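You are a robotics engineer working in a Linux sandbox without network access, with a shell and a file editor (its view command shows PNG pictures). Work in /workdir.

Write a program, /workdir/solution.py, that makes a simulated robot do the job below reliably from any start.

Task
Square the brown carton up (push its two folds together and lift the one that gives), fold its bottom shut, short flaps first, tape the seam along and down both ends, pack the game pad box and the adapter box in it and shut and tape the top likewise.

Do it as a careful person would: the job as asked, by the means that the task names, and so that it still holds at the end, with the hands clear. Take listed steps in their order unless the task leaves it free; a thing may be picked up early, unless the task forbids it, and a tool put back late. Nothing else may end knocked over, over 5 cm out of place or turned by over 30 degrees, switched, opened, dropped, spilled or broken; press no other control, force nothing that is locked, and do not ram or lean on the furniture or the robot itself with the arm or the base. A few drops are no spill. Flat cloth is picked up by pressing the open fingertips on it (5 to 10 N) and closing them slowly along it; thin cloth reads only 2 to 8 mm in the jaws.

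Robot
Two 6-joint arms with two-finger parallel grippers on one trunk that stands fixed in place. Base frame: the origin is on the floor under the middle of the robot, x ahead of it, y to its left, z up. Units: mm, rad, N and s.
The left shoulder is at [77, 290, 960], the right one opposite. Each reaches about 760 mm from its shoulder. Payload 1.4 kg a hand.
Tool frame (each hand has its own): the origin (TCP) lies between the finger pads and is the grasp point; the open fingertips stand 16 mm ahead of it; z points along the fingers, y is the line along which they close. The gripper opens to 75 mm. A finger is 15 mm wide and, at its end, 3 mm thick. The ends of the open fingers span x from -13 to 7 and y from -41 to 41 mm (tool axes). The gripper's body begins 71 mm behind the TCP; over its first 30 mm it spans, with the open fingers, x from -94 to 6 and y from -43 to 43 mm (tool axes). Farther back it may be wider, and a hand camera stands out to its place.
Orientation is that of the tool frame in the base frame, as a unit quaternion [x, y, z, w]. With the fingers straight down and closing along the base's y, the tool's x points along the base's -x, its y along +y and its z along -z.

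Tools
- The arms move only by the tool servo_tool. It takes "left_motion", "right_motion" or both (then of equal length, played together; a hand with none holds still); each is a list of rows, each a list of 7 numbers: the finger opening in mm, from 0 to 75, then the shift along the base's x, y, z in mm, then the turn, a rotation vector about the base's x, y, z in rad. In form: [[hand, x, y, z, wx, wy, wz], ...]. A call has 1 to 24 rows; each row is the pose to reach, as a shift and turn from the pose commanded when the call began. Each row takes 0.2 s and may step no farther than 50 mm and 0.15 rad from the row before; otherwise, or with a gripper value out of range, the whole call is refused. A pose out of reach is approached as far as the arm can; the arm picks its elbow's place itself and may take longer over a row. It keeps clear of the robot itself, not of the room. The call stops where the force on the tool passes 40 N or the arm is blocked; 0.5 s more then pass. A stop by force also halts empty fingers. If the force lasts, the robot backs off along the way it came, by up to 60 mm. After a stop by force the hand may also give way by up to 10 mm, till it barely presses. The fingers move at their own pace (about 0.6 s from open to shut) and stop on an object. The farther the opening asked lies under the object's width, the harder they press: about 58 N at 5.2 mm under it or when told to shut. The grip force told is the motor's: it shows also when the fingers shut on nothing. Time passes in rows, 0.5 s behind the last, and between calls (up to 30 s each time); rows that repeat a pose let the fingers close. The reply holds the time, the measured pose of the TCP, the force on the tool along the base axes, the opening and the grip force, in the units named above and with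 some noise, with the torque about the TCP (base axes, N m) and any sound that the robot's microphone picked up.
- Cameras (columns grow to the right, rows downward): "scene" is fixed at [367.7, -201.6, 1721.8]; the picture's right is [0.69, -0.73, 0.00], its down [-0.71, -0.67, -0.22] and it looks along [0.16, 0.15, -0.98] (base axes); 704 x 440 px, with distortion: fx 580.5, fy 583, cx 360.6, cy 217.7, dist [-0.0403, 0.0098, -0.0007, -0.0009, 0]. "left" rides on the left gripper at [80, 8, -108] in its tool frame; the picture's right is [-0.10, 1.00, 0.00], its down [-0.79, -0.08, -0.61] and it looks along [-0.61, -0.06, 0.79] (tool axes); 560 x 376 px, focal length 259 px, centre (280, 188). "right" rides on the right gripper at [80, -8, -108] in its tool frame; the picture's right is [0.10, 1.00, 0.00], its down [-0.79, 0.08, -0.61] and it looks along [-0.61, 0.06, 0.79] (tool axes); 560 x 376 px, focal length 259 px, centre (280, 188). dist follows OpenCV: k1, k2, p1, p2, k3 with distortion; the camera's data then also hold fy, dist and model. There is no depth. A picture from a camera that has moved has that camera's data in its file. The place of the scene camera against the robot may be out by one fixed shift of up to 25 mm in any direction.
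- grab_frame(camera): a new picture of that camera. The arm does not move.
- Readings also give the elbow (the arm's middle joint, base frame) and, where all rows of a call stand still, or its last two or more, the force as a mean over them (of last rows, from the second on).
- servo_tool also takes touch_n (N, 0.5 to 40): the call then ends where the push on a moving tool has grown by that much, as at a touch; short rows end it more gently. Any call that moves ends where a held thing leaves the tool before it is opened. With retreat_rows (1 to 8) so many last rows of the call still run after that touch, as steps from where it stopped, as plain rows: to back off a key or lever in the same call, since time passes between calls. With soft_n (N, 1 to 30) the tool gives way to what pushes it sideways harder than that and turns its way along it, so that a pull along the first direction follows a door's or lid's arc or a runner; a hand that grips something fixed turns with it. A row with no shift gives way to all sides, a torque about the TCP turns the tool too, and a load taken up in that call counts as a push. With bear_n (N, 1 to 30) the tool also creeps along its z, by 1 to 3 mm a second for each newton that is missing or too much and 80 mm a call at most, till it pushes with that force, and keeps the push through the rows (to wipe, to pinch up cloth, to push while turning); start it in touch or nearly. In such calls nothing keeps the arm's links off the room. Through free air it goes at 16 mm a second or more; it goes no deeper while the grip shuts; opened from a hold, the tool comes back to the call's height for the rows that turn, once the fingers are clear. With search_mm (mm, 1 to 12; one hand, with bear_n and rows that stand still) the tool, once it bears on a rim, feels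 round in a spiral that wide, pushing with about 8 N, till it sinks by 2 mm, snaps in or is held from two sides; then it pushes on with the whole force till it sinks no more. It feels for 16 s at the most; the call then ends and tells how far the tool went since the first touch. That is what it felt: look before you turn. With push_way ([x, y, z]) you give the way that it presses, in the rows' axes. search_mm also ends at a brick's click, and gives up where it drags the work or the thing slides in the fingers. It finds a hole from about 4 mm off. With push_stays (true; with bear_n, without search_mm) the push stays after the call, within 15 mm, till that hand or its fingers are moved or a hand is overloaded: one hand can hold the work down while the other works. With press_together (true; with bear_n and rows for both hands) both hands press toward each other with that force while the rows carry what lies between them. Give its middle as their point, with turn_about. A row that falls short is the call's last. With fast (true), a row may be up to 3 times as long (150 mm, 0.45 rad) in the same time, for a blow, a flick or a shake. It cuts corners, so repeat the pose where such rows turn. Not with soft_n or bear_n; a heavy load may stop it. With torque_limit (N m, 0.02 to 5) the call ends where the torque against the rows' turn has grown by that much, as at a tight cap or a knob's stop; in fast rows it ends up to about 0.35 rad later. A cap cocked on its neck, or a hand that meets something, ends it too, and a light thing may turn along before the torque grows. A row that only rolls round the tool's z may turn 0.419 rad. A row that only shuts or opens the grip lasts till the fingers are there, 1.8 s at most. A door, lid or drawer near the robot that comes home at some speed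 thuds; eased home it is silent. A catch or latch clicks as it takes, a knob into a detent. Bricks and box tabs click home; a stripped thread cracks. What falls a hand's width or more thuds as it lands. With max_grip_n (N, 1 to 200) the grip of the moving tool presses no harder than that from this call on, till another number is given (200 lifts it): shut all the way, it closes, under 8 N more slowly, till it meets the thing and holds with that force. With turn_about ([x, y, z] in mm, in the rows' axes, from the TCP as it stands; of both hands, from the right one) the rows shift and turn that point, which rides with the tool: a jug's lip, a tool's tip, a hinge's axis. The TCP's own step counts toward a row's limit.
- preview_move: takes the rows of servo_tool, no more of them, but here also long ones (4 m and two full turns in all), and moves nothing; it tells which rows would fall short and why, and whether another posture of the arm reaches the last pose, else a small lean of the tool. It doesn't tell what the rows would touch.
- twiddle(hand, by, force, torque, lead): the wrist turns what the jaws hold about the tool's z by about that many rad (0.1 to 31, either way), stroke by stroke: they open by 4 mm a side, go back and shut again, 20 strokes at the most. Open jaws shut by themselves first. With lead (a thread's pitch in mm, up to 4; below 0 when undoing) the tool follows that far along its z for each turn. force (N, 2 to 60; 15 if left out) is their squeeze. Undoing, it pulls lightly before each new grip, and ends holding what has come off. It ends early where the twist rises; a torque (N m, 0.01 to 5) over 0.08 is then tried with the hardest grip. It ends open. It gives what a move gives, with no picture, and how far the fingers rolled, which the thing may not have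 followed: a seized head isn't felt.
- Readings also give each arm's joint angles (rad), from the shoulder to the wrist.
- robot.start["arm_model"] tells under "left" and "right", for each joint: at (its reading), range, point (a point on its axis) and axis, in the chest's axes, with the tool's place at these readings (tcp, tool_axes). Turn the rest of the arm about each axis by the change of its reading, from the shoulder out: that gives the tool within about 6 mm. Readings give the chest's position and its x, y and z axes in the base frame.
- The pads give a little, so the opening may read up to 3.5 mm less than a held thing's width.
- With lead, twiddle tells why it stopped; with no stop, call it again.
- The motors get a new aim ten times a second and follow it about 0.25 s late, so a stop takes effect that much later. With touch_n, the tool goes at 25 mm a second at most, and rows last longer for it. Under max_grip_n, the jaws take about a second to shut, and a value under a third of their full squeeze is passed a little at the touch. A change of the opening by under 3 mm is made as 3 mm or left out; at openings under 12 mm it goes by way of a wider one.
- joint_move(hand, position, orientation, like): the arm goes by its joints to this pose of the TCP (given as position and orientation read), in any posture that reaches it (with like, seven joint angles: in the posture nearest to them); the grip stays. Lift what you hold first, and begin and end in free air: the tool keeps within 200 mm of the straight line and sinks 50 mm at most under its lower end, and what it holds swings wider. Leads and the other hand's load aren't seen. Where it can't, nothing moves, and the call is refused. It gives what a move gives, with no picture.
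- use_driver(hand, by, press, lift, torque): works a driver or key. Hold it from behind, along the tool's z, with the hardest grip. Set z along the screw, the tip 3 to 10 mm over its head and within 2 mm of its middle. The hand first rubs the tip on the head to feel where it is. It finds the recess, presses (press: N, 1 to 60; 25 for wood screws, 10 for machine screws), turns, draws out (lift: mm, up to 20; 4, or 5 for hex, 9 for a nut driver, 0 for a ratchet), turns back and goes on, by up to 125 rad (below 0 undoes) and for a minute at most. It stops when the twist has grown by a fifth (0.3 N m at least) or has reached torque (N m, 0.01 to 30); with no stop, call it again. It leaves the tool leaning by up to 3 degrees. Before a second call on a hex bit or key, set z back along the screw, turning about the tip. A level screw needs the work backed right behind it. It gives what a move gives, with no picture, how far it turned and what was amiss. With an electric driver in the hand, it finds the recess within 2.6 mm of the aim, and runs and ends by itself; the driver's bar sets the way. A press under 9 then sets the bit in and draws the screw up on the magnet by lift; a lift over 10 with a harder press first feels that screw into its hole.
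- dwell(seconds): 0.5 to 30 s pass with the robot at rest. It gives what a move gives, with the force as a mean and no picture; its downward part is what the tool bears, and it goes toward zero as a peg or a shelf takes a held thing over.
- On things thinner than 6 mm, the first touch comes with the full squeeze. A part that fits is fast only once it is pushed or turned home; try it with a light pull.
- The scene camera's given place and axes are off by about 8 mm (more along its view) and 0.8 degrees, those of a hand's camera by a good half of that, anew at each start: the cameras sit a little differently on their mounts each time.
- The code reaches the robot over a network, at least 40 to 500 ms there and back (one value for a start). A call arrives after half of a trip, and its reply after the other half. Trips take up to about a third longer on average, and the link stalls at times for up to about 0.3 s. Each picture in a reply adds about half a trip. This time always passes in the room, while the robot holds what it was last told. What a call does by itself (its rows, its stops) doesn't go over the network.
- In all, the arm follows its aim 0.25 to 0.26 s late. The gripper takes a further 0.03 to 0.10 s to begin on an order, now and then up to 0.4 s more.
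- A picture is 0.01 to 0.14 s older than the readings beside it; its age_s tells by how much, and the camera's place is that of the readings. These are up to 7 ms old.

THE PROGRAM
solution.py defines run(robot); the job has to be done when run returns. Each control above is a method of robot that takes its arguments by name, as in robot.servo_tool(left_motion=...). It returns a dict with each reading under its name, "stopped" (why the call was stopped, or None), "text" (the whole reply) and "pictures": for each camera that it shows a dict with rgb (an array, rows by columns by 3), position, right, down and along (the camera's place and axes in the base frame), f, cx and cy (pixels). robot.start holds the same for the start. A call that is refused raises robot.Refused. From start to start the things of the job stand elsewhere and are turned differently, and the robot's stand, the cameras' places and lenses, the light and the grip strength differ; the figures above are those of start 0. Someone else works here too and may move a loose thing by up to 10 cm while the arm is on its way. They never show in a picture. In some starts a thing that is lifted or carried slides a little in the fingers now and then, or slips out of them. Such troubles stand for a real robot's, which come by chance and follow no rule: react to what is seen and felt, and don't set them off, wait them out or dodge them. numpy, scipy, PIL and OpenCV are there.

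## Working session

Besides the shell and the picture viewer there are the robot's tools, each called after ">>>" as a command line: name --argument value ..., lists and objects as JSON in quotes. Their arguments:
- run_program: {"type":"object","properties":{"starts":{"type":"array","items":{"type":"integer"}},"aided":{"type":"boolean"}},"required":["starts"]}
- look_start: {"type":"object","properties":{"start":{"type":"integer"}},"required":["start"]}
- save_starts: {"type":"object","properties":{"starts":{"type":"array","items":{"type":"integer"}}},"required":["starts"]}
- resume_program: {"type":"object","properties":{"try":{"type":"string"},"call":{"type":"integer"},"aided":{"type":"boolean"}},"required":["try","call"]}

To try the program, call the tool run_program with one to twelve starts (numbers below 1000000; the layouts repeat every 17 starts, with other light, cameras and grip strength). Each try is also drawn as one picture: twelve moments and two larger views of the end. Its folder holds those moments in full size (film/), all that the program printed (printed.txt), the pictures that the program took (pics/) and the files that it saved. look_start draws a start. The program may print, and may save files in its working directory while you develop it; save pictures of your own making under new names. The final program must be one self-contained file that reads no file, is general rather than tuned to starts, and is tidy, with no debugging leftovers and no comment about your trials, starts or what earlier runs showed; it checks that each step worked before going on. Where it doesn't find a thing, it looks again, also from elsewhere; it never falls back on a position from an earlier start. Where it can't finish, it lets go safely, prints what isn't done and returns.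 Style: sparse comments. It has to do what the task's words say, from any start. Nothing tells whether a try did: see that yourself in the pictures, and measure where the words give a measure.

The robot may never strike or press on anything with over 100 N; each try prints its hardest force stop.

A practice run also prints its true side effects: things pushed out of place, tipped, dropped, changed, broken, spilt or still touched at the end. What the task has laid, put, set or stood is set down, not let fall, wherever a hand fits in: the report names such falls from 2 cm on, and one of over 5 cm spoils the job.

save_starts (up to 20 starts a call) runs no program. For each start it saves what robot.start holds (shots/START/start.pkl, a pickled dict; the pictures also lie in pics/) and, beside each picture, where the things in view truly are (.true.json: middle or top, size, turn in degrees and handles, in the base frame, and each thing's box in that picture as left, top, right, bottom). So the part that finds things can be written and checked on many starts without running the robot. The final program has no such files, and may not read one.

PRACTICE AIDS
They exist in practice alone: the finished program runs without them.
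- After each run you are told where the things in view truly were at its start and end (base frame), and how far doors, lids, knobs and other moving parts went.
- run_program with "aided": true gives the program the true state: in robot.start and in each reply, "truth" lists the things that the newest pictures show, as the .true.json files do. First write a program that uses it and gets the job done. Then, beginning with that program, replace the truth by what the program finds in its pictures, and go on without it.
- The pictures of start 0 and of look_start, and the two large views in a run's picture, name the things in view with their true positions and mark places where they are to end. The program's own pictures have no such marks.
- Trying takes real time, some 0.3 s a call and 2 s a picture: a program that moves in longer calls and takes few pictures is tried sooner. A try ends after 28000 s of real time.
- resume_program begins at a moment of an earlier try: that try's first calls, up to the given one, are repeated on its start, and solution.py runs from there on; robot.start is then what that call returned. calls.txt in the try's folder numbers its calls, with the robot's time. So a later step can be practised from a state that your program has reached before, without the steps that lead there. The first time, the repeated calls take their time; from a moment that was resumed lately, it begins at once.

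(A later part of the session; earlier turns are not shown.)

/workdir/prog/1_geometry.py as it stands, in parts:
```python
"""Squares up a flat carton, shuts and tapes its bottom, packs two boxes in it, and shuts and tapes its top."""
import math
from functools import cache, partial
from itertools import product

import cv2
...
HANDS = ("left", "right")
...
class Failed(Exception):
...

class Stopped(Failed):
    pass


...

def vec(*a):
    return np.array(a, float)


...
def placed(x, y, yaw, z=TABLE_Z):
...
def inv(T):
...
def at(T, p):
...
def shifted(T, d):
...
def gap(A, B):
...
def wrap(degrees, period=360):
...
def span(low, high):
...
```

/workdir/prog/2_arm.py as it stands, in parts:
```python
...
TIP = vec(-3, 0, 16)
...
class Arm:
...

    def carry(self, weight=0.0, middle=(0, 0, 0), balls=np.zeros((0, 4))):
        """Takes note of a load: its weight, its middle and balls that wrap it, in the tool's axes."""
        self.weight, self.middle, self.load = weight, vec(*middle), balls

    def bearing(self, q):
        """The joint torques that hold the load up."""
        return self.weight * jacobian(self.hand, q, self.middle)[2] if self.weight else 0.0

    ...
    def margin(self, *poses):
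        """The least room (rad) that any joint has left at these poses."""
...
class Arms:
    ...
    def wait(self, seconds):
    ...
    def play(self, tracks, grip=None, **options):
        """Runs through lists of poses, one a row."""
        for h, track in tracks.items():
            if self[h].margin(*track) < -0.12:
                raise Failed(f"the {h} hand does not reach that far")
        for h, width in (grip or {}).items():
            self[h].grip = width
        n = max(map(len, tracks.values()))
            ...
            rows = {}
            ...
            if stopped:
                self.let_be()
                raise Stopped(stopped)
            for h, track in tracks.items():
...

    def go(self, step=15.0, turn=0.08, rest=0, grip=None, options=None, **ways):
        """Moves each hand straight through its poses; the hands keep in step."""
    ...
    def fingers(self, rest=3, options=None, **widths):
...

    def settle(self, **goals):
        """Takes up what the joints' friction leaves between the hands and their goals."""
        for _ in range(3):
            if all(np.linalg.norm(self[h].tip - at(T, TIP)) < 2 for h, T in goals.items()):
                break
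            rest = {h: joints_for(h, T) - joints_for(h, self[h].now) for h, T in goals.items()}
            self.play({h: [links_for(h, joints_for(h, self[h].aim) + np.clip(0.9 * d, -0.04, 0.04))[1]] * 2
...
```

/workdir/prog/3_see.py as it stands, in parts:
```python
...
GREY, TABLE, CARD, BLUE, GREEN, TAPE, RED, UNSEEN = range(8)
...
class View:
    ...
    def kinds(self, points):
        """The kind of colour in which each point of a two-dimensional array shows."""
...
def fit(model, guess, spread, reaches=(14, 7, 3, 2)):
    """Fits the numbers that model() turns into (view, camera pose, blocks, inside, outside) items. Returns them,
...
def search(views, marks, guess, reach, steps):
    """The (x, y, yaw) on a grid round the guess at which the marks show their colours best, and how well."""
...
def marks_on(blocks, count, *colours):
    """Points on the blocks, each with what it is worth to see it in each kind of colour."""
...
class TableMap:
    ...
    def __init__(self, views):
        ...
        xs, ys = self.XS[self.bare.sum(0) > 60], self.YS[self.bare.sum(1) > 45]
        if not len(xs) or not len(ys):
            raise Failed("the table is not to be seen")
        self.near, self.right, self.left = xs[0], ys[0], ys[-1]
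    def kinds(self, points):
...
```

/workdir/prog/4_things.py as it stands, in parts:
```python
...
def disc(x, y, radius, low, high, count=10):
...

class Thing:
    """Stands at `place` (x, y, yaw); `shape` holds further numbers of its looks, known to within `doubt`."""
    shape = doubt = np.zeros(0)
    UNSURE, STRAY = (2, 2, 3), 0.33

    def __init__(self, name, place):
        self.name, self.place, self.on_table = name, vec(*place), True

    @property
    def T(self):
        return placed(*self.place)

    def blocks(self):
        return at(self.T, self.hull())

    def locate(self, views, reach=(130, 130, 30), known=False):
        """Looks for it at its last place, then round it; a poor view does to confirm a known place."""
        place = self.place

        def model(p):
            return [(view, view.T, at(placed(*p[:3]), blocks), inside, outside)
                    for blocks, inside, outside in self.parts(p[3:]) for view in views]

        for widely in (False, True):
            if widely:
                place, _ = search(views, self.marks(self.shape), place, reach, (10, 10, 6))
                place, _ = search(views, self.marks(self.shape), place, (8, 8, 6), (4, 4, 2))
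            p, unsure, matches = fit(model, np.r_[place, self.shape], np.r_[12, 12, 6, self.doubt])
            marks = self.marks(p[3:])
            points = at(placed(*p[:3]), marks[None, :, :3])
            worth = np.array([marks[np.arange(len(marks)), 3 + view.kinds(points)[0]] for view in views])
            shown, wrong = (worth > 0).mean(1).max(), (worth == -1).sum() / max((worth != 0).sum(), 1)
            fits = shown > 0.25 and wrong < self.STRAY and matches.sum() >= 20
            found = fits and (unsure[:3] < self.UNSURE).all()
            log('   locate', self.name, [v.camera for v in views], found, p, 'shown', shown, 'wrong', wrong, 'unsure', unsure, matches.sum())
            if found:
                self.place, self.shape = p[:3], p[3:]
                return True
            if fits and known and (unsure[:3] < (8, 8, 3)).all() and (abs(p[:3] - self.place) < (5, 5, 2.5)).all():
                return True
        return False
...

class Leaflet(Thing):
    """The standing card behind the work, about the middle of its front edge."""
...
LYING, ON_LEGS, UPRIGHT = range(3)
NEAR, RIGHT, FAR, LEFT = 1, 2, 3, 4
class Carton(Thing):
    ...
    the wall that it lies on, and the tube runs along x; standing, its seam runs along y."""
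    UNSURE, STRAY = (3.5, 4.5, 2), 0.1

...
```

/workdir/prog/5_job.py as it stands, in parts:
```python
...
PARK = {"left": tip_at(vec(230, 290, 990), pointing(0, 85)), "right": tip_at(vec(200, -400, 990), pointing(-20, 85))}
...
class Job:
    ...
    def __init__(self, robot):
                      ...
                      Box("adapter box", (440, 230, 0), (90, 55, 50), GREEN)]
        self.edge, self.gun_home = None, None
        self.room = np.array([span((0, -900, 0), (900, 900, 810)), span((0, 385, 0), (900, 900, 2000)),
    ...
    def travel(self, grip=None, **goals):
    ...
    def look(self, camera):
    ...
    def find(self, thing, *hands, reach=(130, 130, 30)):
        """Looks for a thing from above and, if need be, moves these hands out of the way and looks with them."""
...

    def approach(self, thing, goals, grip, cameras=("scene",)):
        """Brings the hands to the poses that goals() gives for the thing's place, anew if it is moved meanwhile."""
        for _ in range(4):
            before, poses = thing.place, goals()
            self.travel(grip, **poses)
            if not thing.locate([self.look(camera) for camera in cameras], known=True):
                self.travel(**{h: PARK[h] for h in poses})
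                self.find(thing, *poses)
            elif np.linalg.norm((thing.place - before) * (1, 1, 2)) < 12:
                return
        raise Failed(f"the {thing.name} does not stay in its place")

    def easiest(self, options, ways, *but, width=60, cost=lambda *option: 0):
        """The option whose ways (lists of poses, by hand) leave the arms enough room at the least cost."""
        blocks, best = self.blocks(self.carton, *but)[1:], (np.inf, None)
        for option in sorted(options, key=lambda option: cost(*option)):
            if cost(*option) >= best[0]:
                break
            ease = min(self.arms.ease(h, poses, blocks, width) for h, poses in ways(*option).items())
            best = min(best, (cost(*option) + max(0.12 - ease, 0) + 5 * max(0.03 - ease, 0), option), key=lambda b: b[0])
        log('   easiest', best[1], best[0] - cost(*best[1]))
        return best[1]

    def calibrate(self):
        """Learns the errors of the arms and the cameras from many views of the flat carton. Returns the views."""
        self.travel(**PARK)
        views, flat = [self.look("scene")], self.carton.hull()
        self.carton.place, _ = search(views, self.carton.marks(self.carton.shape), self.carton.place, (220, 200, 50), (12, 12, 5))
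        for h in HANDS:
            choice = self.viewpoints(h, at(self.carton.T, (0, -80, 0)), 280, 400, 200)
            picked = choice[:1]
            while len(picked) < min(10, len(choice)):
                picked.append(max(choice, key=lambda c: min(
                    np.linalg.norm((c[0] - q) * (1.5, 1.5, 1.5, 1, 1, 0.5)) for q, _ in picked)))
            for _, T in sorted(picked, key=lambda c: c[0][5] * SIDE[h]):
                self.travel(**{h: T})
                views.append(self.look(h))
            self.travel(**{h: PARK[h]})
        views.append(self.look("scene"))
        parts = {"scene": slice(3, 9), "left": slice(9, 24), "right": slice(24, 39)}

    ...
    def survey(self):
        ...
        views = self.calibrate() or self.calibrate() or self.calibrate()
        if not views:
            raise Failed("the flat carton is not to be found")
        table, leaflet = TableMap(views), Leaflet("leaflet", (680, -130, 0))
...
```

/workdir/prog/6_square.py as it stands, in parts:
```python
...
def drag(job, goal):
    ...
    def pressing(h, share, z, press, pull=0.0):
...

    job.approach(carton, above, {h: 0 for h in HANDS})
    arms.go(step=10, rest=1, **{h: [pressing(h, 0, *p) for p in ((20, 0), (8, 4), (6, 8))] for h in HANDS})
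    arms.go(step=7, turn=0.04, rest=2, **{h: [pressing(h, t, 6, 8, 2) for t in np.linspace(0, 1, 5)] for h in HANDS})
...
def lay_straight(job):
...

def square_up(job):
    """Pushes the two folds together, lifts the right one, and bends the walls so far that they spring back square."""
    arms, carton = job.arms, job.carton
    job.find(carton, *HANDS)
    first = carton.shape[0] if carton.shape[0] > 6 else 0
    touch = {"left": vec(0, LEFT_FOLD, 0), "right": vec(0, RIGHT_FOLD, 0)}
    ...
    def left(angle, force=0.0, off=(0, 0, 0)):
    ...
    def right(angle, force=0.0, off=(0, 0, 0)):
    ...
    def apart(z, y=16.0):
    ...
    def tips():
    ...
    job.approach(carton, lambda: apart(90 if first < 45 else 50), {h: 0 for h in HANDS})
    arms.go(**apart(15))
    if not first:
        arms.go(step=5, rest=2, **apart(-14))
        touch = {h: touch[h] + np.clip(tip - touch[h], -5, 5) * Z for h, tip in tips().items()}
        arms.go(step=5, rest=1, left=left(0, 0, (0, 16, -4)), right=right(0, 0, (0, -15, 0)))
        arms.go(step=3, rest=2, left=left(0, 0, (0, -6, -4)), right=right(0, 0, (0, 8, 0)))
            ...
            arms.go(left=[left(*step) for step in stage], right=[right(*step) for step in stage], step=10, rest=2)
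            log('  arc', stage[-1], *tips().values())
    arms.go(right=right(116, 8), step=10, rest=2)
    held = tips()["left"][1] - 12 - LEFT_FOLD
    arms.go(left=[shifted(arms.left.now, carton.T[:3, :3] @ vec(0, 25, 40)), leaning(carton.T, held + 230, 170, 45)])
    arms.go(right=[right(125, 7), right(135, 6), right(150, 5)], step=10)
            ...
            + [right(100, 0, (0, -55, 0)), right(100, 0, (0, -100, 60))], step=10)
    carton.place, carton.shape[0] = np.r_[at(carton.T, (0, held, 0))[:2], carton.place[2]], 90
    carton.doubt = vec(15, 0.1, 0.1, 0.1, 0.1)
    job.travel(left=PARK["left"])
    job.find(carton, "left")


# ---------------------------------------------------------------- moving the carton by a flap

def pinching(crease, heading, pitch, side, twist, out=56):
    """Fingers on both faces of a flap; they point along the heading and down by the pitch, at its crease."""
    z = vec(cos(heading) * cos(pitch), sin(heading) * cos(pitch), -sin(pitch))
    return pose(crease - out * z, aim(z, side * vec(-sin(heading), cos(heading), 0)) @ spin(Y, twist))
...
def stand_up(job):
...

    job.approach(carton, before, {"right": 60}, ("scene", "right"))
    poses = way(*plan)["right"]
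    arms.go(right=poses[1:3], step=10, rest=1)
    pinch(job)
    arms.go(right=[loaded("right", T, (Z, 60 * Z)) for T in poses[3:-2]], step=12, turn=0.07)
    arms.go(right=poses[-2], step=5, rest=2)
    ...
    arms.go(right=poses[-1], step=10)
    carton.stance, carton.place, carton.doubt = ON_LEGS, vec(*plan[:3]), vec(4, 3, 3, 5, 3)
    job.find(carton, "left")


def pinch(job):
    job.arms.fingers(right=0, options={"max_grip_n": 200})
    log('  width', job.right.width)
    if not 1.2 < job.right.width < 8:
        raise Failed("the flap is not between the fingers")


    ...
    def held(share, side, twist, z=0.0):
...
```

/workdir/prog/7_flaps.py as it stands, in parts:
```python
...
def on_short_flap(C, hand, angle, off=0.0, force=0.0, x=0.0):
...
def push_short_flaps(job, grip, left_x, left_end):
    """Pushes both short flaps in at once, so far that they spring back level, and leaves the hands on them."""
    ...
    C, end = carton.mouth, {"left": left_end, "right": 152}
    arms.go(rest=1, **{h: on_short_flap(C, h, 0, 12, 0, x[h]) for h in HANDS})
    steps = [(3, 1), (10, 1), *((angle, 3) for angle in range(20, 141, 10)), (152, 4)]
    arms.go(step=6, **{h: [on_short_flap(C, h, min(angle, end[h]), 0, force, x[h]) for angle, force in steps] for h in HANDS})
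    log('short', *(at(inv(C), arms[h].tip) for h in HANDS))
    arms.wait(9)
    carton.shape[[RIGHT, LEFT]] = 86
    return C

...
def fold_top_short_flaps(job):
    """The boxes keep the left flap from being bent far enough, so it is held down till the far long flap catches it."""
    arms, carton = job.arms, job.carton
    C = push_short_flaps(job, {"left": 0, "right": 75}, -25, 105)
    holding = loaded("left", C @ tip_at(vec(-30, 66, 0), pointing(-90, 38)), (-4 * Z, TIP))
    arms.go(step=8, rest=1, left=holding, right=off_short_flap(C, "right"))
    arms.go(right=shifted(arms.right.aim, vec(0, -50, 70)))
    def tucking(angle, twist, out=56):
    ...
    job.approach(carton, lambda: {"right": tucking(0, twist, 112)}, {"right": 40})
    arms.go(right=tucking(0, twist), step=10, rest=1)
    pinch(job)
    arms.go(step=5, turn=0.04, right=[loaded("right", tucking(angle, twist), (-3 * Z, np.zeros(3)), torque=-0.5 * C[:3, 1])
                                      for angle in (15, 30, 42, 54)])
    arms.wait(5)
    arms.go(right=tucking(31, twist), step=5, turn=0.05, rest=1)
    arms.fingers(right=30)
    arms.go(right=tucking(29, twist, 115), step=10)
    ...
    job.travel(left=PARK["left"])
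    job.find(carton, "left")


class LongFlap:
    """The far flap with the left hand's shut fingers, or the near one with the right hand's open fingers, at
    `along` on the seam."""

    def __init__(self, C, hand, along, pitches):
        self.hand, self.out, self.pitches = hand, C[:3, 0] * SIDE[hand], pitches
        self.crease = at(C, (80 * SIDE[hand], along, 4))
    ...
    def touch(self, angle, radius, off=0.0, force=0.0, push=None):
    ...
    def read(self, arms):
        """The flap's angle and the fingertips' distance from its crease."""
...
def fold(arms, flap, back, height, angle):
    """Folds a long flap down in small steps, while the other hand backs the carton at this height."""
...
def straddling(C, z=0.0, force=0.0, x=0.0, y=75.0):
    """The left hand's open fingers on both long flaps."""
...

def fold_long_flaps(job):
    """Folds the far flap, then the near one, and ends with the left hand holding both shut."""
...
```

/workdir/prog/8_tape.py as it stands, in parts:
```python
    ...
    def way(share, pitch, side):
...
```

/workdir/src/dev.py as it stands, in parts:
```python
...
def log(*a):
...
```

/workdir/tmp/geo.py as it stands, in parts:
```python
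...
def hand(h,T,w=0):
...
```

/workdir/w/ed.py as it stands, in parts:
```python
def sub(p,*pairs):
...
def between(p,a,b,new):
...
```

```bash
cd /workdir; ls runs/061_start52 | grep -v shot | tr '\n' ' '; tail -c 600 runs/061_start52/printed.txt; echo; tail -16 runs/061_start52/calls.txt | cut -c1-140; grep -h -E "^short|^  down|^straddle|^folds|  over|width" runs/06[01]_*/log.txt | sort | awk '{k=$1; n[k]++; if (n[k]<=60) printf "%s;", $0}' | sed 's/  */ /g; s/\.[0-9]*//g' | cut -c1-6000; grep -h TEXT runs/06[01]_*/log.txt | sed 's/.*\[//' | grep -v -E "^'heard: (rip|snap|, )*'\]" | sort | uniq -c | sort -rn | head
```

```text
calls.txt ckpt_adapter.pkl ckpt_face.pkl ckpt_gun.pkl ckpt_insp.pkl ckpt_lay.pkl ckpt_long.pkl ckpt_pad.pkl ckpt_short.pkl ckpt_square.pkl ckpt_stand.pkl ckpt_survey.pkl ckpt_tape.pkl ckpt_turn.pkl film film.png log.txt pics printed.txt rec.pkl solution.py 
319 745.8 s servo_tool
320 749.0 s servo_tool
321 749.6 s grab_frame
322 751.3 s dwell
323 751.7 s grab_frame
324 752.5 s grab_frame
325 755.6 s servo_tool
326 756.0 s grab_frame
327 756.7 s grab_frame
328 759.1 s servo_tool
329 760.4 s servo_tool
330 762.2 s servo_tool
331 768.2 s servo_tool
332 768.7 s grab_frame
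333 769.4 s grab_frame
334 770.0 s grab_frame
 down [ 0 3 -6] 55; down [ 0 3 -1] 54; down [ 0 -0 -8 ] 54; down [ 0 0 -3 ] 54; down [ 0 1 -8] 55; down [ 0 2 -5] 55; down [ 0 3 -0] 55; down [ 0 1 -3] 55; down [ 0 1 -2] 54; down [ 1 2 -5] 55; down [ 1 1 -5] 55; down [ 1 0 -8] 54; down [ 1 1 -3] 55; down [ 2 1 -5] 55; down [-0 1 0] 54; down [-0 0 -2] 55; down [-0 2 0] 54; down [-1 1 1] 54; down [-1 3 -7] 54; gun width 21; gun width 21; gun width 21; gun width 21; gun width 21; gun width 21; gun width 21; gun width 21; gun width 21; gun width 21; gun width 21; gun width 21; gun width 21; gun width 21; gun width 21; gun width 21; gun width 21; gun width 21; gun width 21; gun width 21; gun width 21; gun width 21; gun width 21; gun width 21; gun width 21; gun width 21; gun width 21; gun width 21; gun width 21; gun width 21; gun width 21; gun width 21; gun width 21; gun width 21; gun width 21; gun width 21; gun width 21; gun width 21; gun width 21; gun width 21; gun width 21; gun width 21; gun width 21; over [ -0 104 167 ] [ -0 -120 105]; over [ -0 118 166 ] [ -0 -106 109]; over [ -0 184 168] [ -1 -37 108]; over [ -1 148 167 ] [ -0 -74 106 ]; over [ -1 113 165] [ 1 -107 106]; over [ -1 121 167] [ -0 -103 108]; over [ -1 150 168] [ -0 -71 105]; over [ -1 134 165] [ -0 -87 109]; over [ -2 195 164] [ -0 -35 106]; over [ -2 195 166] [ -0 -33 107 ]; over [ -2 122 167] [ -1 -100 105]; over [ -2 137 166] [ 0 -80 102]; over [ -4 169 166] [ 0 -54 108]; width 2; width 2; width 2; width 2; width 2; width 2; width 2; width 2; width 2; width 2; width 2; width 2; width 2; width 2; width 2; width 2; width 2; width 2; width 2; width 2; width 2; width 2; width 2; width 2; width 2; width 2; width 2; width 2; width 2; width 2; width 2; width 2; width 2; width 2; width 2; width 2; width 2; width 2;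 width 2; width 2; width 2; width 2; width 2; width 2; width 2; width 2; width 2; width 2; width 2; width 2; width 2; width 2; width 2; width 2; width 2; width 2; width 2; width 2; width 2; width 2;folds [ 0 108 -3] [ 0 -271 -0];folds [ 0 109 -1] [ 0 -271 -3];folds [ 0 109 -2] [ 0 -271 -5 ];folds [ 0 110 -3] [ 0 -272 0];folds [ 0 110 -3] [ 0 -272 -1];folds [ 0 111 -3] [ 0 -272 -2];folds [ 0 111 -2] [ 0 -271 0];folds [ 0 111 -1] [ 0 -273 -2];folds [ 0 111 -3] [ 0 -272 -3];folds [ 0 111 -5 ] [ 0 -272 -1];folds [ 0 112 -1] [ 0 -273 -2];folds [ 0 112 -1] [ 0 -275 -4];folds [ 0 112 -2] [ 0 -274 -5 ];short [ 0 77 -42] [ -1 -77 -43];short [ 0 77 -44] [ 1 -75 -40];short [ 0 76 -45] [ -1 -78 -42];short [ -0 74 -42 ] [ 0 -74 -42];short [ -0 76 -44] [ -0 -77 -43];short [ -0 75 -42] [ 0 -77 -42];short [ -0 76 -43] [ 0 -77 -42];short [ -0 77 -44] [ 0 -77 -43];short [ -1 74 -43] [ -1 -76 -42];short [ -1 78 -46 ] [ -1 -79 -45];short [ -1 75 -45] [ -2 -77 -43];short [ -1 75 -41 ] [ 0 -75 -42 ];short [ -2 78 -46] [ -0 -80 -44];short [-21 59 -4] [ 3 -77 -42];short [-21 60 -5] [ 4 -79 -42];short [-21 57 -8] [ 4 -76 -41];short [-22 56 -6] [ 2 -78 -44];short [-22 57 -8 ] [ 3 -78 -42];short [-24 59 -8] [ 6 -75 -39];short [-25 55 -8] [ 2 -77 -43];short [-25 56 -7] [ 3 -74 -40];short [-25 57 -8] [ 2 -73 -41];straddle [-11 81 15];straddle [-2 79 15];straddle [-4 81 13];straddle [-4 79 15];straddle [-4 79 15];straddle [-4 80 15];straddle [-4 80 15];straddle [-4 80 13];straddle [-4 80 16 ];straddle [-5 80 14];straddle [-5 79 17];straddle [-5 77 15];straddle [-5 79 15 ];straddle [-6 80 16];straddle [-6 78 14];straddle [-6 78 16];straddle [-6 79 16];straddle [-7 81 13];straddle [-7 79 13];straddle [-7 79 15];straddle [-9 80 15];straddle [-9 80 15];
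      1 'stopped in row 21 (left hand): the arm was blocked (hand on something outside); the commanded pose is now the measured one']
      1 'heard: rip', 'stopped in row 6 (left hand): the arm was blocked (hand on something outside); the commanded pose is now the measured one']
```

```bash
cd /workdir; grep -h -E "^  arc" runs/06[01]_*/log.txt | sed 's/[][(),]/ /g' | awk '{k=$2; dy=$5-$8; z=$9; printf "%s: dy %.0f zR %.0f zL %.0f\n",k,dy,z,$6}' | sort -n | awk '{a[$1]=a[$1] " " $3 "/" $5} END {for (k in a) print k, a[k]}'; grep -h -E "^  roll" runs/060_*/log.txt runs/061_start{35,52,53,56,61,63,64}/log.txt | sed 's/[][(),]/ /g' | awk '{l=sqrt($3^2+$4^2+$5^2); r=sqrt($7^2+$8^2+$9^2); m=l>r?l:r; k=$2 "_" (NR%8); a[k]=a[k] " " int(m)} END {for (k in a) print k, a[k]}' | sort -n; cat dry.py | head -80
```

```text
15:  381/32 384/35 384/35 385/32 385/33 386/28 386/33 386/34 388/32 388/33 389/33 390/28 391/29
115:  150/134 153/128 154/132 154/133 154/135 155/142 156/130 156/134 156/134 157/131 158/130 160/130 160/131
55:  316/125 317/122 317/127 319/124 320/124 320/125 320/126 320/126 321/124 321/124 323/122 323/122 359/129
0.0_1  3 12 12 4 4 5 12 13 6 3 3
30.0_2  4 6 6 3 2 2 6 8 1 2 3
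60.0_3  4 5 6 3 5 3 5 5 3 3 6
90.0_4  5 7 4 4 2 4 6 5 2 2 4
120.0_5  6 5 3 4 4 3 4 3 3 3 5
150.0_6  5 4 2 4 2 4 5 2 3 5 6
180.0_0  20 18 18 17 17 19 19 16 16 20 17
180.0_7  5 5 4 6 6 4 6 6 4 6 8
"""Dry run on a perfect mock robot without pictures. usage: dry.py FIRST LAST [run:start | layout ...]"""
import sys,os,glob,pickle,traceback,numpy as np,io
from scipy.spatial.transform import Rotation as Ro
os.makedirs('/workdir/tmp/dry',exist_ok=True); os.chdir('/workdir/tmp/dry'); sys.path.insert(0,'/workdir')
import solution as S
class Mock:
    class Refused(Exception): pass
    def __init__(s):
        s.T=dict(S.PARK); s.w={h:75 for h in S.HANDS}; s.t=0; s.n=0; s.start=s.reply(); s.job=None; s.held={}; s.worst={}
    def reply(s):
        r=dict(time=round(s.t,1),stopped=None,text='')
        for h in S.HANDS: r.update({h+'_position':s.T[h][:3,3],h+'_orientation':Ro.from_matrix(s.T[h][:3,:3]).as_quat(),h+'_grip_width':s.w[h]})
        return r
    def servo_tool(s,**k):
        s.n+=1; tr={h:[s.T[h]]*24 for h in S.HANDS}; n=0
        for h in S.HANDS:
            rows=k.get(h+'_motion')
            if rows is None: continue
            Ts=[S.pose(s.T[h][:3,3]+r[1:4],S.rot(r[4:])@s.T[h][:3,:3]) for r in rows]; n=len(Ts); tr[h]=Ts
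            s.T[h]=Ts[-1]; s.w[h]=rows[-1][0]
            if s.w[h]==0:
                f=[x.name for x in traceback.extract_stack()]
                s.w[h]=3 if 'pinch' in f else 24 if 'lift_gun' in f else 55.5 if 'pack' in f else s.held.get(h,0)
            s.held[h]=s.w[h] if rows[-1][0]==0 else 0
        j=s.job; Bs={h:j.arms[h].balls(np.array([S.joints_for(h,T) for T in tr[h][:n]]),s.w[h]) for h in S.HANDS}
        nb={h:len(Bs[h][1])-len(j.arms[h].load) for h in S.HANDS}
        apart=(np.linalg.norm(Bs['left'][0][:,:nb['left'],None]-Bs['right'][0][:,None,:nb['right']],axis=-1)-Bs['left'][1][:nb['left'],None]-Bs['right'][1][:nb['right']]).min()
        if apart<35: S.log('   !! arms',S.CALLS[0],apart)
        for h in S.HANDS:
            if h+'_motion' not in k: continue
            m,r=Bs[h]; body=(S.distances(m[:,12:nb[h]],S.BODY)-r[12:nb[h]]).min()
            if body<10: S.log('   !! body',S.CALLS[0],h,body)
            for name,b in [('room',j.room[1:])]+[(t.name,t.blocks()) for t in (j.gun,*j.boxes) if t.on_table and not any(x.name in ('lift_gun','lay_gun') or (x.name=='pack' and t in j.boxes) for x in traceback.extract_stack())]:
                c=(S.distances(m,b)-r).min()
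                if c<3: S.log('   !!',name,S.CALLS[0],h,c)
        s.t+=0.5+0.2*n; return s.reply()
    def dwell(s,seconds): s.t+=seconds; return s.reply()
S.Job.look=lambda s,c:None
S.Arm.torque=lambda s:np.zeros(6)
S.Thing.locate=lambda s,*a,**k:True
S.DRY=True
_loaded=S.loaded; LOW={}
def loaded(h,T,*a,**k):
    m=JOB[0].arms[h].margin(_loaded(h,T,*a,**k))
    if m<-0.03 and not any(x.name=='easiest' for x in traceback.extract_stack()): S.log('   !! ff',S.CALLS[0],h,m)
    return T
S.loaded=loaded; JOB=[None]
first,last=sys.argv[1:3]; names=[n for n,_ in S.DEV_STEPS]
LAY=pickle.load(open('/workdir/w/layouts.pkl','rb'))
for spec in sys.argv[3:] or sorted(LAY):
    S._LOG=io.StringIO(); S.CALLS[0]=0; m=Mock(); job=S.Job(S.Counted(m)); m.job=JOB[0]=job
    if ':' in str(spec):
        r,st=spec.split(':'); c=pickle.load(open(glob.glob('/workdir/runs/%03d_*%s/ckpt_%s.pkl'%(int(r),st,first))[0],'rb')); S.thaw(job,c['state'])
    else: S.thaw(job,LAY[int(spec)])
    for h in S.HANDS: m.T[h]=job.arms[h].read=job.arms[h].sent; m.w[h]=job.arms[h].width
    try:
        for name,step in S.DEV_STEPS[names.index(first):names.index(last)+1]: S.log('==',name); step(job)
    except Exception: S.log('FAILED',S.CALLS[0],''.join(traceback.format_exc().splitlines(True)[-int(os.environ.get('TB',9)):]))
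    L=S._LOG.getvalue().splitlines()
    if not os.environ.get('V'): L=[l for l in L if any(k in l for k in ('!!','REACH','FAILED','File','Error','Failed','==',*os.environ.get('K','@@').split(',')))]; L=[l for l,n in zip(L,L[1:]+['==']) if not(l.startswith('==') and n.startswith('=='))]
    print('#',spec,'t=%.0f calls=%d'%(m.t,m.n),' | '.join(l.strip()[:170] for l in L))
```

```bash
cd /workdir; cp -r prog w/prog_061; cat ed; ./ed <<'E'
sub('1','''import math
from functools''','''import math
from contextlib import suppress
from copy import copy
from functools''')
between('2','    def carry(self, weight','    def bearing','''    def carry(self, thing=None):
        """Takes note of a load: its weight, its middle and balls that wrap it, in the tool's axes."""
        self.held, self.weight, self.middle, self.load = thing, 0.0, np.zeros(3), np.zeros((0, 4))
        if thing:
            T, balls = inv(thing.grip), thing.balls()
            self.weight, self.middle = thing.WEIGHT, at(T, thing.MIDDLE)
            self.load = np.c_[at(T, balls[:, :3]), balls[:, 3]]

''')
sub('2','''    def settle(self, **goals):
        """Takes up what the joints' friction leaves between the hands and their goals."""
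        for _ in range(3):
            if all(np.linalg.norm(self[h].tip - at(T, TIP)) < 2 for h, T in goals.items()):
                break
''','''    def miss(self, **goals):
        return max(np.linalg.norm(self[h].tip - at(T, TIP)) for h, T in goals.items())

    def settle(self, **goals):
        """Takes up what the joints' friction leaves between the hands and their goals."""
        for _ in range(3):
            if self.miss(**goals) < 2:
                break
''')
sub('1','''def vec(*a):''','''def vec(*a):''','''class Stopped(Failed):
    pass
''','''def require(condition, trouble):
    if not condition:
        raise Failed(trouble)
''')
sub('2','raise Stopped(stopped)','raise Failed(f"the move was stopped ({stopped})")','''            if self[h].margin(*track) < -0.12:
                raise Failed(f"the {h} hand does not reach that far")''','''            require(self[h].margin(*track) > -0.12, f"the {h} hand does not reach that far")''')
sub('3','''        if not len(xs) or not len(ys):
            raise Failed("the table is not to be seen")''','''        require(len(xs) and len(ys), "the table is not to be seen")''')
between('4','class Thing:','class Leaflet','''class Thing:
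    """Stands at `place` (x, y, yaw); `shape` holds further numbers of its looks, known to within `doubt`. After a
    move whose outcome is open, `maybe` lists the states that it may be in."""
    shape = doubt = np.zeros(0)
    UNSURE, STRAY, LOST = (2, 2, 3), 0.33, (220, 220, 180)
    WEIGHT, MIDDLE = 0.0, np.zeros(3)

    def __init__(self, name, place):
        self.name, self.place, self.on_table, self.maybe, self.grip = name, vec(*place), True, [], None

    @property
    def T(self):
        return placed(*self.place)

    def blocks(self):
        return at(self.T, self.hull())

    def moved(self, place):
        return np.linalg.norm(np.r_[(self.place - place)[:2], 2 * wrap(self.place[2] - place[2])])

    def fell(self, x, y):
        self.on_table, self.place, self.maybe = True, vec(x, y, self.place[2]), [{}]

    def colours(self, views):
        """The share of its marks that show their colour in the best view, and of those that show the bare table."""
        marks = self.marks(self.shape)
        points = at(self.T, marks[None, :, :3])
        worth = np.array([marks[np.arange(len(marks)), 3 + view.kinds(points)[0]] for view in views])
        return (worth > 0).mean(1).max(), (worth == -1).sum() / max((worth != 0).sum(), 1)

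    def fitted(self, views, place):
        """A copy of it as it best fits the views near this place, with its count of matches and its uncertainty."""
        def model(p):
            return [(view, view.T, at(placed(*p[:3]), blocks), inside, outside)
                    for blocks, inside, outside in self.parts(p[3:]) for view in views]

        p, unsure, matches = fit(model, np.r_[place, self.shape], np.r_[12, 12, 6, self.doubt])
        other = copy(self)
        other.place, other.shape, other.maybe = p[:3], p[3:], []
        shown, bare = other.colours(views)
        log('   locate', self.name, [v.camera for v in views], p, 'shown', shown, 'bare', bare, 'unsure', unsure[:3], matches.sum())
        return other, matches.sum() * (shown > 0.25 and bare < self.STRAY), unsure[:3]

    def searched(self, views, reach):
        place, _ = search(views, self.marks(self.shape), self.place, reach, (10, 10, 6))
        return self.fitted(views, search(views, self.marks(self.shape), place, (8, 8, 6), (4, 4, 2))[0])

    def locate(self, views, reach=(130, 130, 30), known=False):
        """Looks for it at its last place, then round it; a poor view does to confirm a known place."""
        states = [copy(self) for _ in self.maybe]
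        for state, changes in zip(states, self.maybe):
            vars(state).update(changes)
        for widely in (False, True):
            if states:
                fits = [s.searched(views, self.LOST) if widely else s.fitted(views, s.place) for s in states]
            else:
                fits = [self.searched(views, reach) if widely else self.fitted(views, self.place)]
            other, matches, unsure = max(fits, key=lambda f: f[1])
            if matches >= 20 and (unsure < self.UNSURE).all():
                vars(self).update(vars(other))
                return True
            if matches >= 20 and known and (unsure < (8, 8, 3)).all() and self.moved(other.place) < 7:
                return True
        return False


class Box(Thing):
    LOST, SQUEEZE = (220, 220, 90), 15

    def __init__(self, name, place, size, colour):
        super().__init__(name, place)
        self.size, self.colour = vec(*size), colour

    @property
    def width(self):
        return self.size[1]

    def fell(self, x, y):
        super().fell(x, y)
        self.maybe.append({"size": self.size[[0, 2, 1]]})

    def top(self, low, high):
        return span((*low, 1), (*high, 1.005)) * self.size

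    def hull(self):
        return span((-0.5, -0.5, 0), (0.5, 0.5, 1))[None] * self.size

    def balls(self):
        return np.array([(k * (self.size[0] / 2 - 28), 0, 24, 36) for k in (-1, 0, 1)])

    def parts(self, shape):
        return [(self.hull(), [self.colour], [TABLE, CARD]),
                (self.top((-0.4, -0.41), (0.4, 0.41))[None], [GREY], [self.colour, TABLE])]

    def marks(self, shape):
        ends = [self.top((0.42 * s, -0.5), (0.49 * s, 0.5)) for s in (-1, 1)]
        return np.vstack([marks_on(ends, 30, self.colour), marks_on([self.top((-0.37, -0.36), (0.37, 0.36))], 20, GREY)])


class Gun(Thing):
    """The tape gun on its side: x runs from the handle to the head, and the roller lays tape toward -y."""
    ROLLER, MIDDLE, WEIGHT, SQUEEZE = vec(140, -50.5, 29), vec(8, -8, 29), 4.6, 200
    HANDLE = span((-152, -29.5, 15), (-26, -6.5, 43))[None]
    width, home = 23, None

    def hull(self):
        return np.concatenate([[span((-153, -30, 0), (0, -6, 46)), span((70, -63, 0), (153, -10, 56))],
                               disc(36.5, 8.5, 54, 0, 58, 4)])

    def balls(self):
        return np.array([(-135, -18, 29, 22), (-95, -18, 29, 22), (36.5, 8.5, 29, 58), (95, -30, 29, 36), (130, -40, 29, 34)])

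    def parts(self, shape):
        return [(self.HANDLE, [RED], [TABLE]), (disc(36.5, 8.5, 53.5, 5, 53), [TAPE, CARD], [TABLE]),
                (disc(36.5, 8.5, 36, 52.8, 53), [RED], [TAPE, CARD]), (disc(139, -51, 11.5, 5, 53, 4), [GREY], [TABLE])]

    def marks(self, shape):
        ring = [at(placed(36.5, 8.5, yaw, 0), span((39, -6, 52), (51, 6, 53))) for yaw in range(0, 360, 20)]
        return np.vstack([marks_on(self.HANDLE, 24, RED), marks_on(disc(36.5, 8.5, 32, 52, 53), 20, RED),
                          marks_on(ring, 18, TAPE)])


''')
sub('4','UNSURE, STRAY = (3.5, 4.5, 2), 0.1','UNSURE, STRAY, LOST = (3.5, 4.5, 2), 0.1, (180, 180, 48)')
sub('5','self.edge, self.gun_home = None, None','self.edge = None')
between('5','    def approach(','    def easiest','''    def approach(self, thing, goals, grip, cameras=("scene",)):
        """Brings the hands to the poses that goals() gives for the thing's place, anew if it is moved meanwhile."""
        first = thing.place
        for _ in range(4):
            before, poses = thing.place, goals()
            self.travel(grip, **poses)
            if not thing.locate([self.look(camera) for camera in cameras], known=True):
                self.travel(**{h: PARK[h] for h in poses})
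                self.find(thing, *poses)
            elif thing.moved(before) < 12:
                return
            require(thing is not self.carton or thing.moved(first) < 40, "the carton has been moved")
        raise Failed(f"the {thing.name} does not stay in its place")

    def confirm(self, thing, *cameras):
        """A last look before the fingers touch it."""
        _, bare = thing.colours([self.look(camera) for camera in cameras])
        log('   confirm', thing.name, bare)
        require(bare < thing.STRAY, f"the {thing.name} has been moved")

    def lift(self, hand, thing, grip, height):
        """Takes a thing that lies under the hand."""
        arms, arm, T = self.arms, self.arms[hand], thing.T @ grip
        arms.go(step=13, **{hand: shifted(T, 24 * Z)})
        arms.settle(**{hand: shifted(T, 24 * Z)})
        self.confirm(thing, hand)
        arms.go(step=8, rest=1, **{hand: shifted(arm.aim, -24 * Z)})
        log('   lift', thing.name, arm.tip - at(T, TIP))
        require(arms.miss(**{hand: T}) < 11, f"the fingers do not get down beside the {thing.name}")
        arms.fingers(options={"max_grip_n": thing.SQUEEZE}, **{hand: 0})
        require(abs(arm.width - thing.width) < 5, f"the {thing.name} is not between the fingers")
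        thing.on_table, thing.grip = False, grip
        arm.carry(thing)
        arms.go(step=12, **{hand: shifted(T, height * Z)})
        require(abs(arm.width - thing.width) < 5, f"the {thing.name} has slipped out")

    def lay(self, hand, place):
        """Sets down what the hand holds over this place."""
        arms, thing = self.arms, self.arms[hand].held
        T = placed(*place) @ thing.grip
        arms.go(step=10, rest=1, **{hand: [shifted(T, 14 * Z), shifted(T, 2 * Z)]})
        arms[hand].carry()
        thing.on_table, thing.place = True, place
        arms.go(step=5, rest=1, **{hand: T})
        arms.fingers(options={"max_grip_n": 200}, **{hand: min(thing.width + 32, 75)})
        arms.go(**{hand: shifted(T, 75 * Z)})

    def set_aside(self, hand, place):
        self.travel(**{hand: shifted(placed(*place) @ self.arms[hand].held.grip, 60 * Z)})
        self.lay(hand, place)

''')
sub('5','''        if not views:
            raise Failed("the flat carton is not to be found")''','''        require(views, "the flat carton is not to be found")''')
E
grep -n "Stopped\|raise Failed" prog/*.py
```

```text
#!/bin/bash
cd /workdir; (cat w/ed.py; cat) | python3 -
prog/1_geometry.py:26:        raise Failed(trouble)
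prog/2_arm.py:229:                raise Failed(f"the move was stopped ({stopped})")
prog/2_arm.py:317:        raise Failed(f"no free way for the {waiting[0]} hand")
prog/5_job.py:72:        raise Failed(f"the {thing.name} is not to be found")
prog/5_job.py:86:        raise Failed(f"the {thing.name} does not stay in its place")
prog/6_square.py:210:        raise Failed("the flap is not between the fingers")
prog/6_square.py:251:    raise Failed("the carton does not get to its place")
prog/7_flaps.py:108:    raise Failed("a long flap does not fold")
prog/7_flaps.py:155:        raise Failed("the long flaps do not lie flat")
prog/8_tape.py:23:        raise Failed("the tape gun's handle is not between the fingers")
prog/8_tape.py:69:    raise Failed("the tape gun does not get to its place")
prog/9_pack.py:84:        raise Failed(f"the {box.name} is not between the fingers")
```

```bash
cd /workdir; ./ed <<'E'
between('4','    def locate(self','class Box','''    def guesses(self, views, reach):
        fits = []
        for changes in self.maybe:
            state = copy(self)
            vars(state).update(changes)
            fits += [state.fitted(views, state.place), state.searched(views, self.LOST)]
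        if fits:
            yield max(fits, key=lambda f: f[1])
        else:
            yield self.fitted(views, self.place)
            yield self.searched(views, reach)

    def locate(self, views, reach=(130, 130, 30), known=False):
        """Looks for it at its last place, then round it; a poor view does to confirm a known place."""
        for other, matches, unsure in self.guesses(views, reach):
            if matches >= 20 and (unsure < self.UNSURE).all():
                vars(self).update(vars(other))
                return True
            if matches >= 20 and known and (unsure < (8, 8, 3)).all() and self.moved(other.place) < 7:
                return True
        return False


''')
sub('4','''    WEIGHT, MIDDLE = 0.0, np.zeros(3)

    def __init__(self, name, place):
        self.name, self.place, self.on_table, self.maybe, self.grip = name, vec(*place), True, [], None
''','''    WEIGHT, MIDDLE = 0.0, np.zeros(3)
    grip = home = None

    def __init__(self, name, place):
        self.name, self.place, self.on_table, self.maybe = name, vec(*place), True, []
''','width, home = 23, None','width = 23')
sub('5','''        thing.on_table, thing.grip = False, grip
''','''        thing.on_table, thing.grip = False, grip
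        thing.home = thing.place if thing.home is None else thing.home
''')
sub('6','''    job.approach(carton, above, {h: 0 for h in HANDS})
    arms.go(step=10, rest=1, **{h: [pressing(h, 0, *p)''','''    job.approach(carton, above, {h: 0 for h in HANDS})
    arms.go(step=10, rest=1, **{h: [pressing(h, 0, *p)''',
'''def square_up(job):
    """Pushes the two folds together, lifts the right one, and bends the walls so far that they spring back square."""
    arms, carton = job.arms, job.carton
    job.find(carton, *HANDS)
''','''def bend_open(job):
    """Pushes the two folds together, lifts the right one, and bends the walls so far that they spring back square."""
    arms, carton = job.arms, job.carton
''','''    arms.go(**apart(15))
''','''    arms.go(**apart(15))
    job.confirm(carton, "scene")
    carton.maybe = [{"shape": vec(angle, 0, 0, 0, 0), "doubt": vec(doubt, 0.1, 0.1, 0.1, 0.1)}
                    for angle, doubt in ((90, 15), (55, 15), (25, 15), (2, 2))]
''','''            log('  arc', stage[-1], *tips().values())
''','''            log('  arc', stage[-1], *tips().values())
            between_folds = gap(left(stage[-1][0]), right(stage[-1][0]))[0]
            require(abs(gap(arms.left.now, arms.right.now)[0] - between_folds) < 60, "the fold does not lift")
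''','''    carton.place, carton.shape[0] = np.r_[at(carton.T, (0, held, 0))[:2], carton.place[2]], 90
    carton.doubt = vec(15, 0.1, 0.1, 0.1, 0.1)
    job.travel(left=PARK["left"])
    job.find(carton, "left")
''','''    carton.place, carton.shape[0] = np.r_[at(carton.T, (0, held, 0))[:2], carton.place[2]], 90


def square_up(job):
    lay_straight(job)
    if job.carton.shape[0] < 82:
        bend_open(job)
        job.travel(left=PARK["left"])
        job.find(job.carton, "left")
    require(abs(job.carton.shape[0] - 90) < 8, "the walls do not stand square")
''','''    job.approach(carton, before, {"right": 60}, ("scene", "right"))
    poses = way(*plan)["right"]
    arms.go(right=poses[1:3], step=10, rest=1)
    pinch(job)
''','''    job.find(carton, "left")
    if carton.stance == ON_LEGS:
        return
    job.approach(carton, before, {"right": 60}, ("scene", "right"))
    poses = way(*plan)["right"]
    pinch(job, poses[1:3])
    carton.maybe = [{"stance": ON_LEGS, "place": vec(*plan[:3]), "doubt": vec(4, 3, 3, 5, 3)},
                    {"stance": LYING, "place": carton.place}]
''','''    carton.stance, carton.place, carton.doubt = ON_LEGS, vec(*plan[:3]), vec(4, 3, 3, 5, 3)
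    job.find(carton, "left")


def pinch(job):
    job.arms.fingers(right=0, options={"max_grip_n": 200})
    log('  width', job.right.width)
    if not 1.2 < job.right.width < 8:
        raise Failed("the flap is not between the fingers")
''','''    carton.stance, carton.place = ON_LEGS, vec(*plan[:3])
    job.find(carton, "left")
    require(carton.stance == ON_LEGS, "the carton does not stand")


def pinch(job, way):
    job.arms.go(right=way, step=10, rest=1)
    log('  pinch', job.arms.miss(right=way[-1]))
    require(job.arms.miss(right=way[-1]) < 16, "the fingers do not get over the flap")
    job.arms.fingers(right=0, options={"max_grip_n": 200})
    require(1.2 < job.right.width < 8, "the flap is not between the fingers")
''','''        arms.go(right=poses[1:3], step=10, rest=1)
        pinch(job)
''','''        pinch(job, poses[1:3])
''')
sub('7','''    log('short', *(at(inv(C), arms[h].tip) for h in HANDS))
    arms.wait(9)
''','''    log('short', *(at(inv(C), arms[h].tip) for h in HANDS))
    require(arms.miss(**{h: on_short_flap(C, h, end[h], 0, 0, x[h]) for h in HANDS}) < 15, "a short flap does not fold")
    arms.wait(9)
''','''    arms.go(rest=1, **{h: on_short_flap(C, h, 0, 12, 0, x[h]) for h in HANDS})
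''','''    arms.go(rest=1, **{h: on_short_flap(C, h, 0, 12, 0, x[h]) for h in HANDS})
    job.confirm(carton, "scene")
''','''    arms, carton = job.arms, job.carton
    C = push_short_flaps(job, {"left": 0''','''    arms, carton = job.arms, job.carton
    if carton.shape[FAR] > 15:
        return
    C = push_short_flaps(job, {"left": 0''','''    arms.go(right=tucking(0, twist), step=10, rest=1)
    pinch(job)
''','''    pinch(job, [tucking(0, twist)])
''','''    arms.wait(5)
''','''    arms.wait(5)
    require(job.right.width > 1.2, "the long flap has slipped out")
''')
between('7','def fold_long_flaps','XXXX','') if 0 else None
s=open('prog/7_flaps.py').read(); s=s[:s.index('def fold_long_flaps')]+'''def long_flaps(C, along, right_pitches):
    return LongFlap(C, "left", along, (30, 40)), LongFlap(C, "right", along, right_pitches)


def first_touch(angle):
    return min(angle, 45) if angle > 15 else -4


def fold_far_flap(job):
    """Bends the far long flap down and lets it spring back half way."""
    arms, carton = job.arms, job.carton

    def beside():
        far, near = long_flaps(carton.mouth, 0, (40, 40))
        return {"left": far.touch(0, 60, 30), "right": near.touch(0, 40, 35)}

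    job.approach(carton, beside, {"left": 0, "right": 75})
    (far, near), first = long_flaps(carton.mouth, 0, (40, 40)), first_touch(carton.shape[FAR])
    arms.go(step=8, left=[far.touch(0, 58, 12), far.touch(first, 58, 5)], right=[near.touch(0, 24, 10), near.touch(0, 24, 1)])
    fold(arms, far, near, 24, first)
    arms.wait(6)
    arms.go(step=10, left=[far.touch(70, 58, 5), far.touch(45, 58, 20), far.touch(10, 40, 30)], right=near.touch(0, 40, 35))
    carton.shape[FAR] = 52


def shut_long_flaps(job):
    """Folds the near long flap down, and ends with the left hand holding both shut."""
    arms, carton = job.arms, job.carton

    def beside():
        far, near = long_flaps(carton.mouth, -50, (76, 66))
        return {"left": far.touch(0, 10, 30), "right": near.touch(0, 70, 30)}

    job.approach(carton, beside, {"left": 0, "right": 75})
    (far, near), first = long_flaps(carton.mouth, -50, (76, 66)), first_touch(carton.shape[NEAR])
    arms.go(step=8, left=[far.touch(0, -6, 10), far.touch(0, -6, 1)], right=[near.touch(0, 58, 14), near.touch(first, 58, 8)])
    carton.maybe = [{"shape": np.r_[carton.shape[0], angle, carton.shape[2:]]} for angle in (0, 25, 52)]
    fold(arms, near, far, -6, first)
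    carton.shape[NEAR], carton.maybe = 90, []
    arms.go(left=shifted(far.touch(0, 20, 25), 50 * Y))

    job.approach(carton, lambda: {"left": straddling(carton.mouth, 75)}, {"left": 75})
    C = carton.mouth
    arms.go(step=7, rest=2, left=[straddling(C, *step) for step in ((45, 0, -3), (25, 3, -6), (5, 6, -6), (0, 10, -4), (0, 16, -2))])
    log('straddle', at(inv(C), arms.left.tip))
    require(arms.miss(left=straddling(C)) < 22 and at(inv(C), arms.left.tip)[2] < 24, "the long flaps do not lie flat")
    arms.go(step=10, right=[near.touch(90, 56), near.touch(90, 56, 50)])
    carton.shape[[NEAR, FAR]] = 90
'''
open('prog/7_flaps.py','w').write(s)
E
cat w/ed.py
```

```text
def sub(p,*pairs):
    p='/workdir/prog/'+[f for f in __import__('os').listdir('/workdir/prog') if f.startswith(p)][0] if '/' not in p else p
    s=open(p).read()
    for a,b in zip(pairs[::2],pairs[1::2]):
        assert a in s,(p,a); s=s.replace(a,b)
    open(p,'w').write(s)
def between(p,a,b,new):
    p='/workdir/prog/'+[f for f in __import__('os').listdir('/workdir/prog') if f.startswith(p)][0] if '/' not in p else p
    s=open(p).read(); i=s.index(a); j=s.index(b,i) if b else len(s); open(p,'w').write(s[:i]+new+s[j:])
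```

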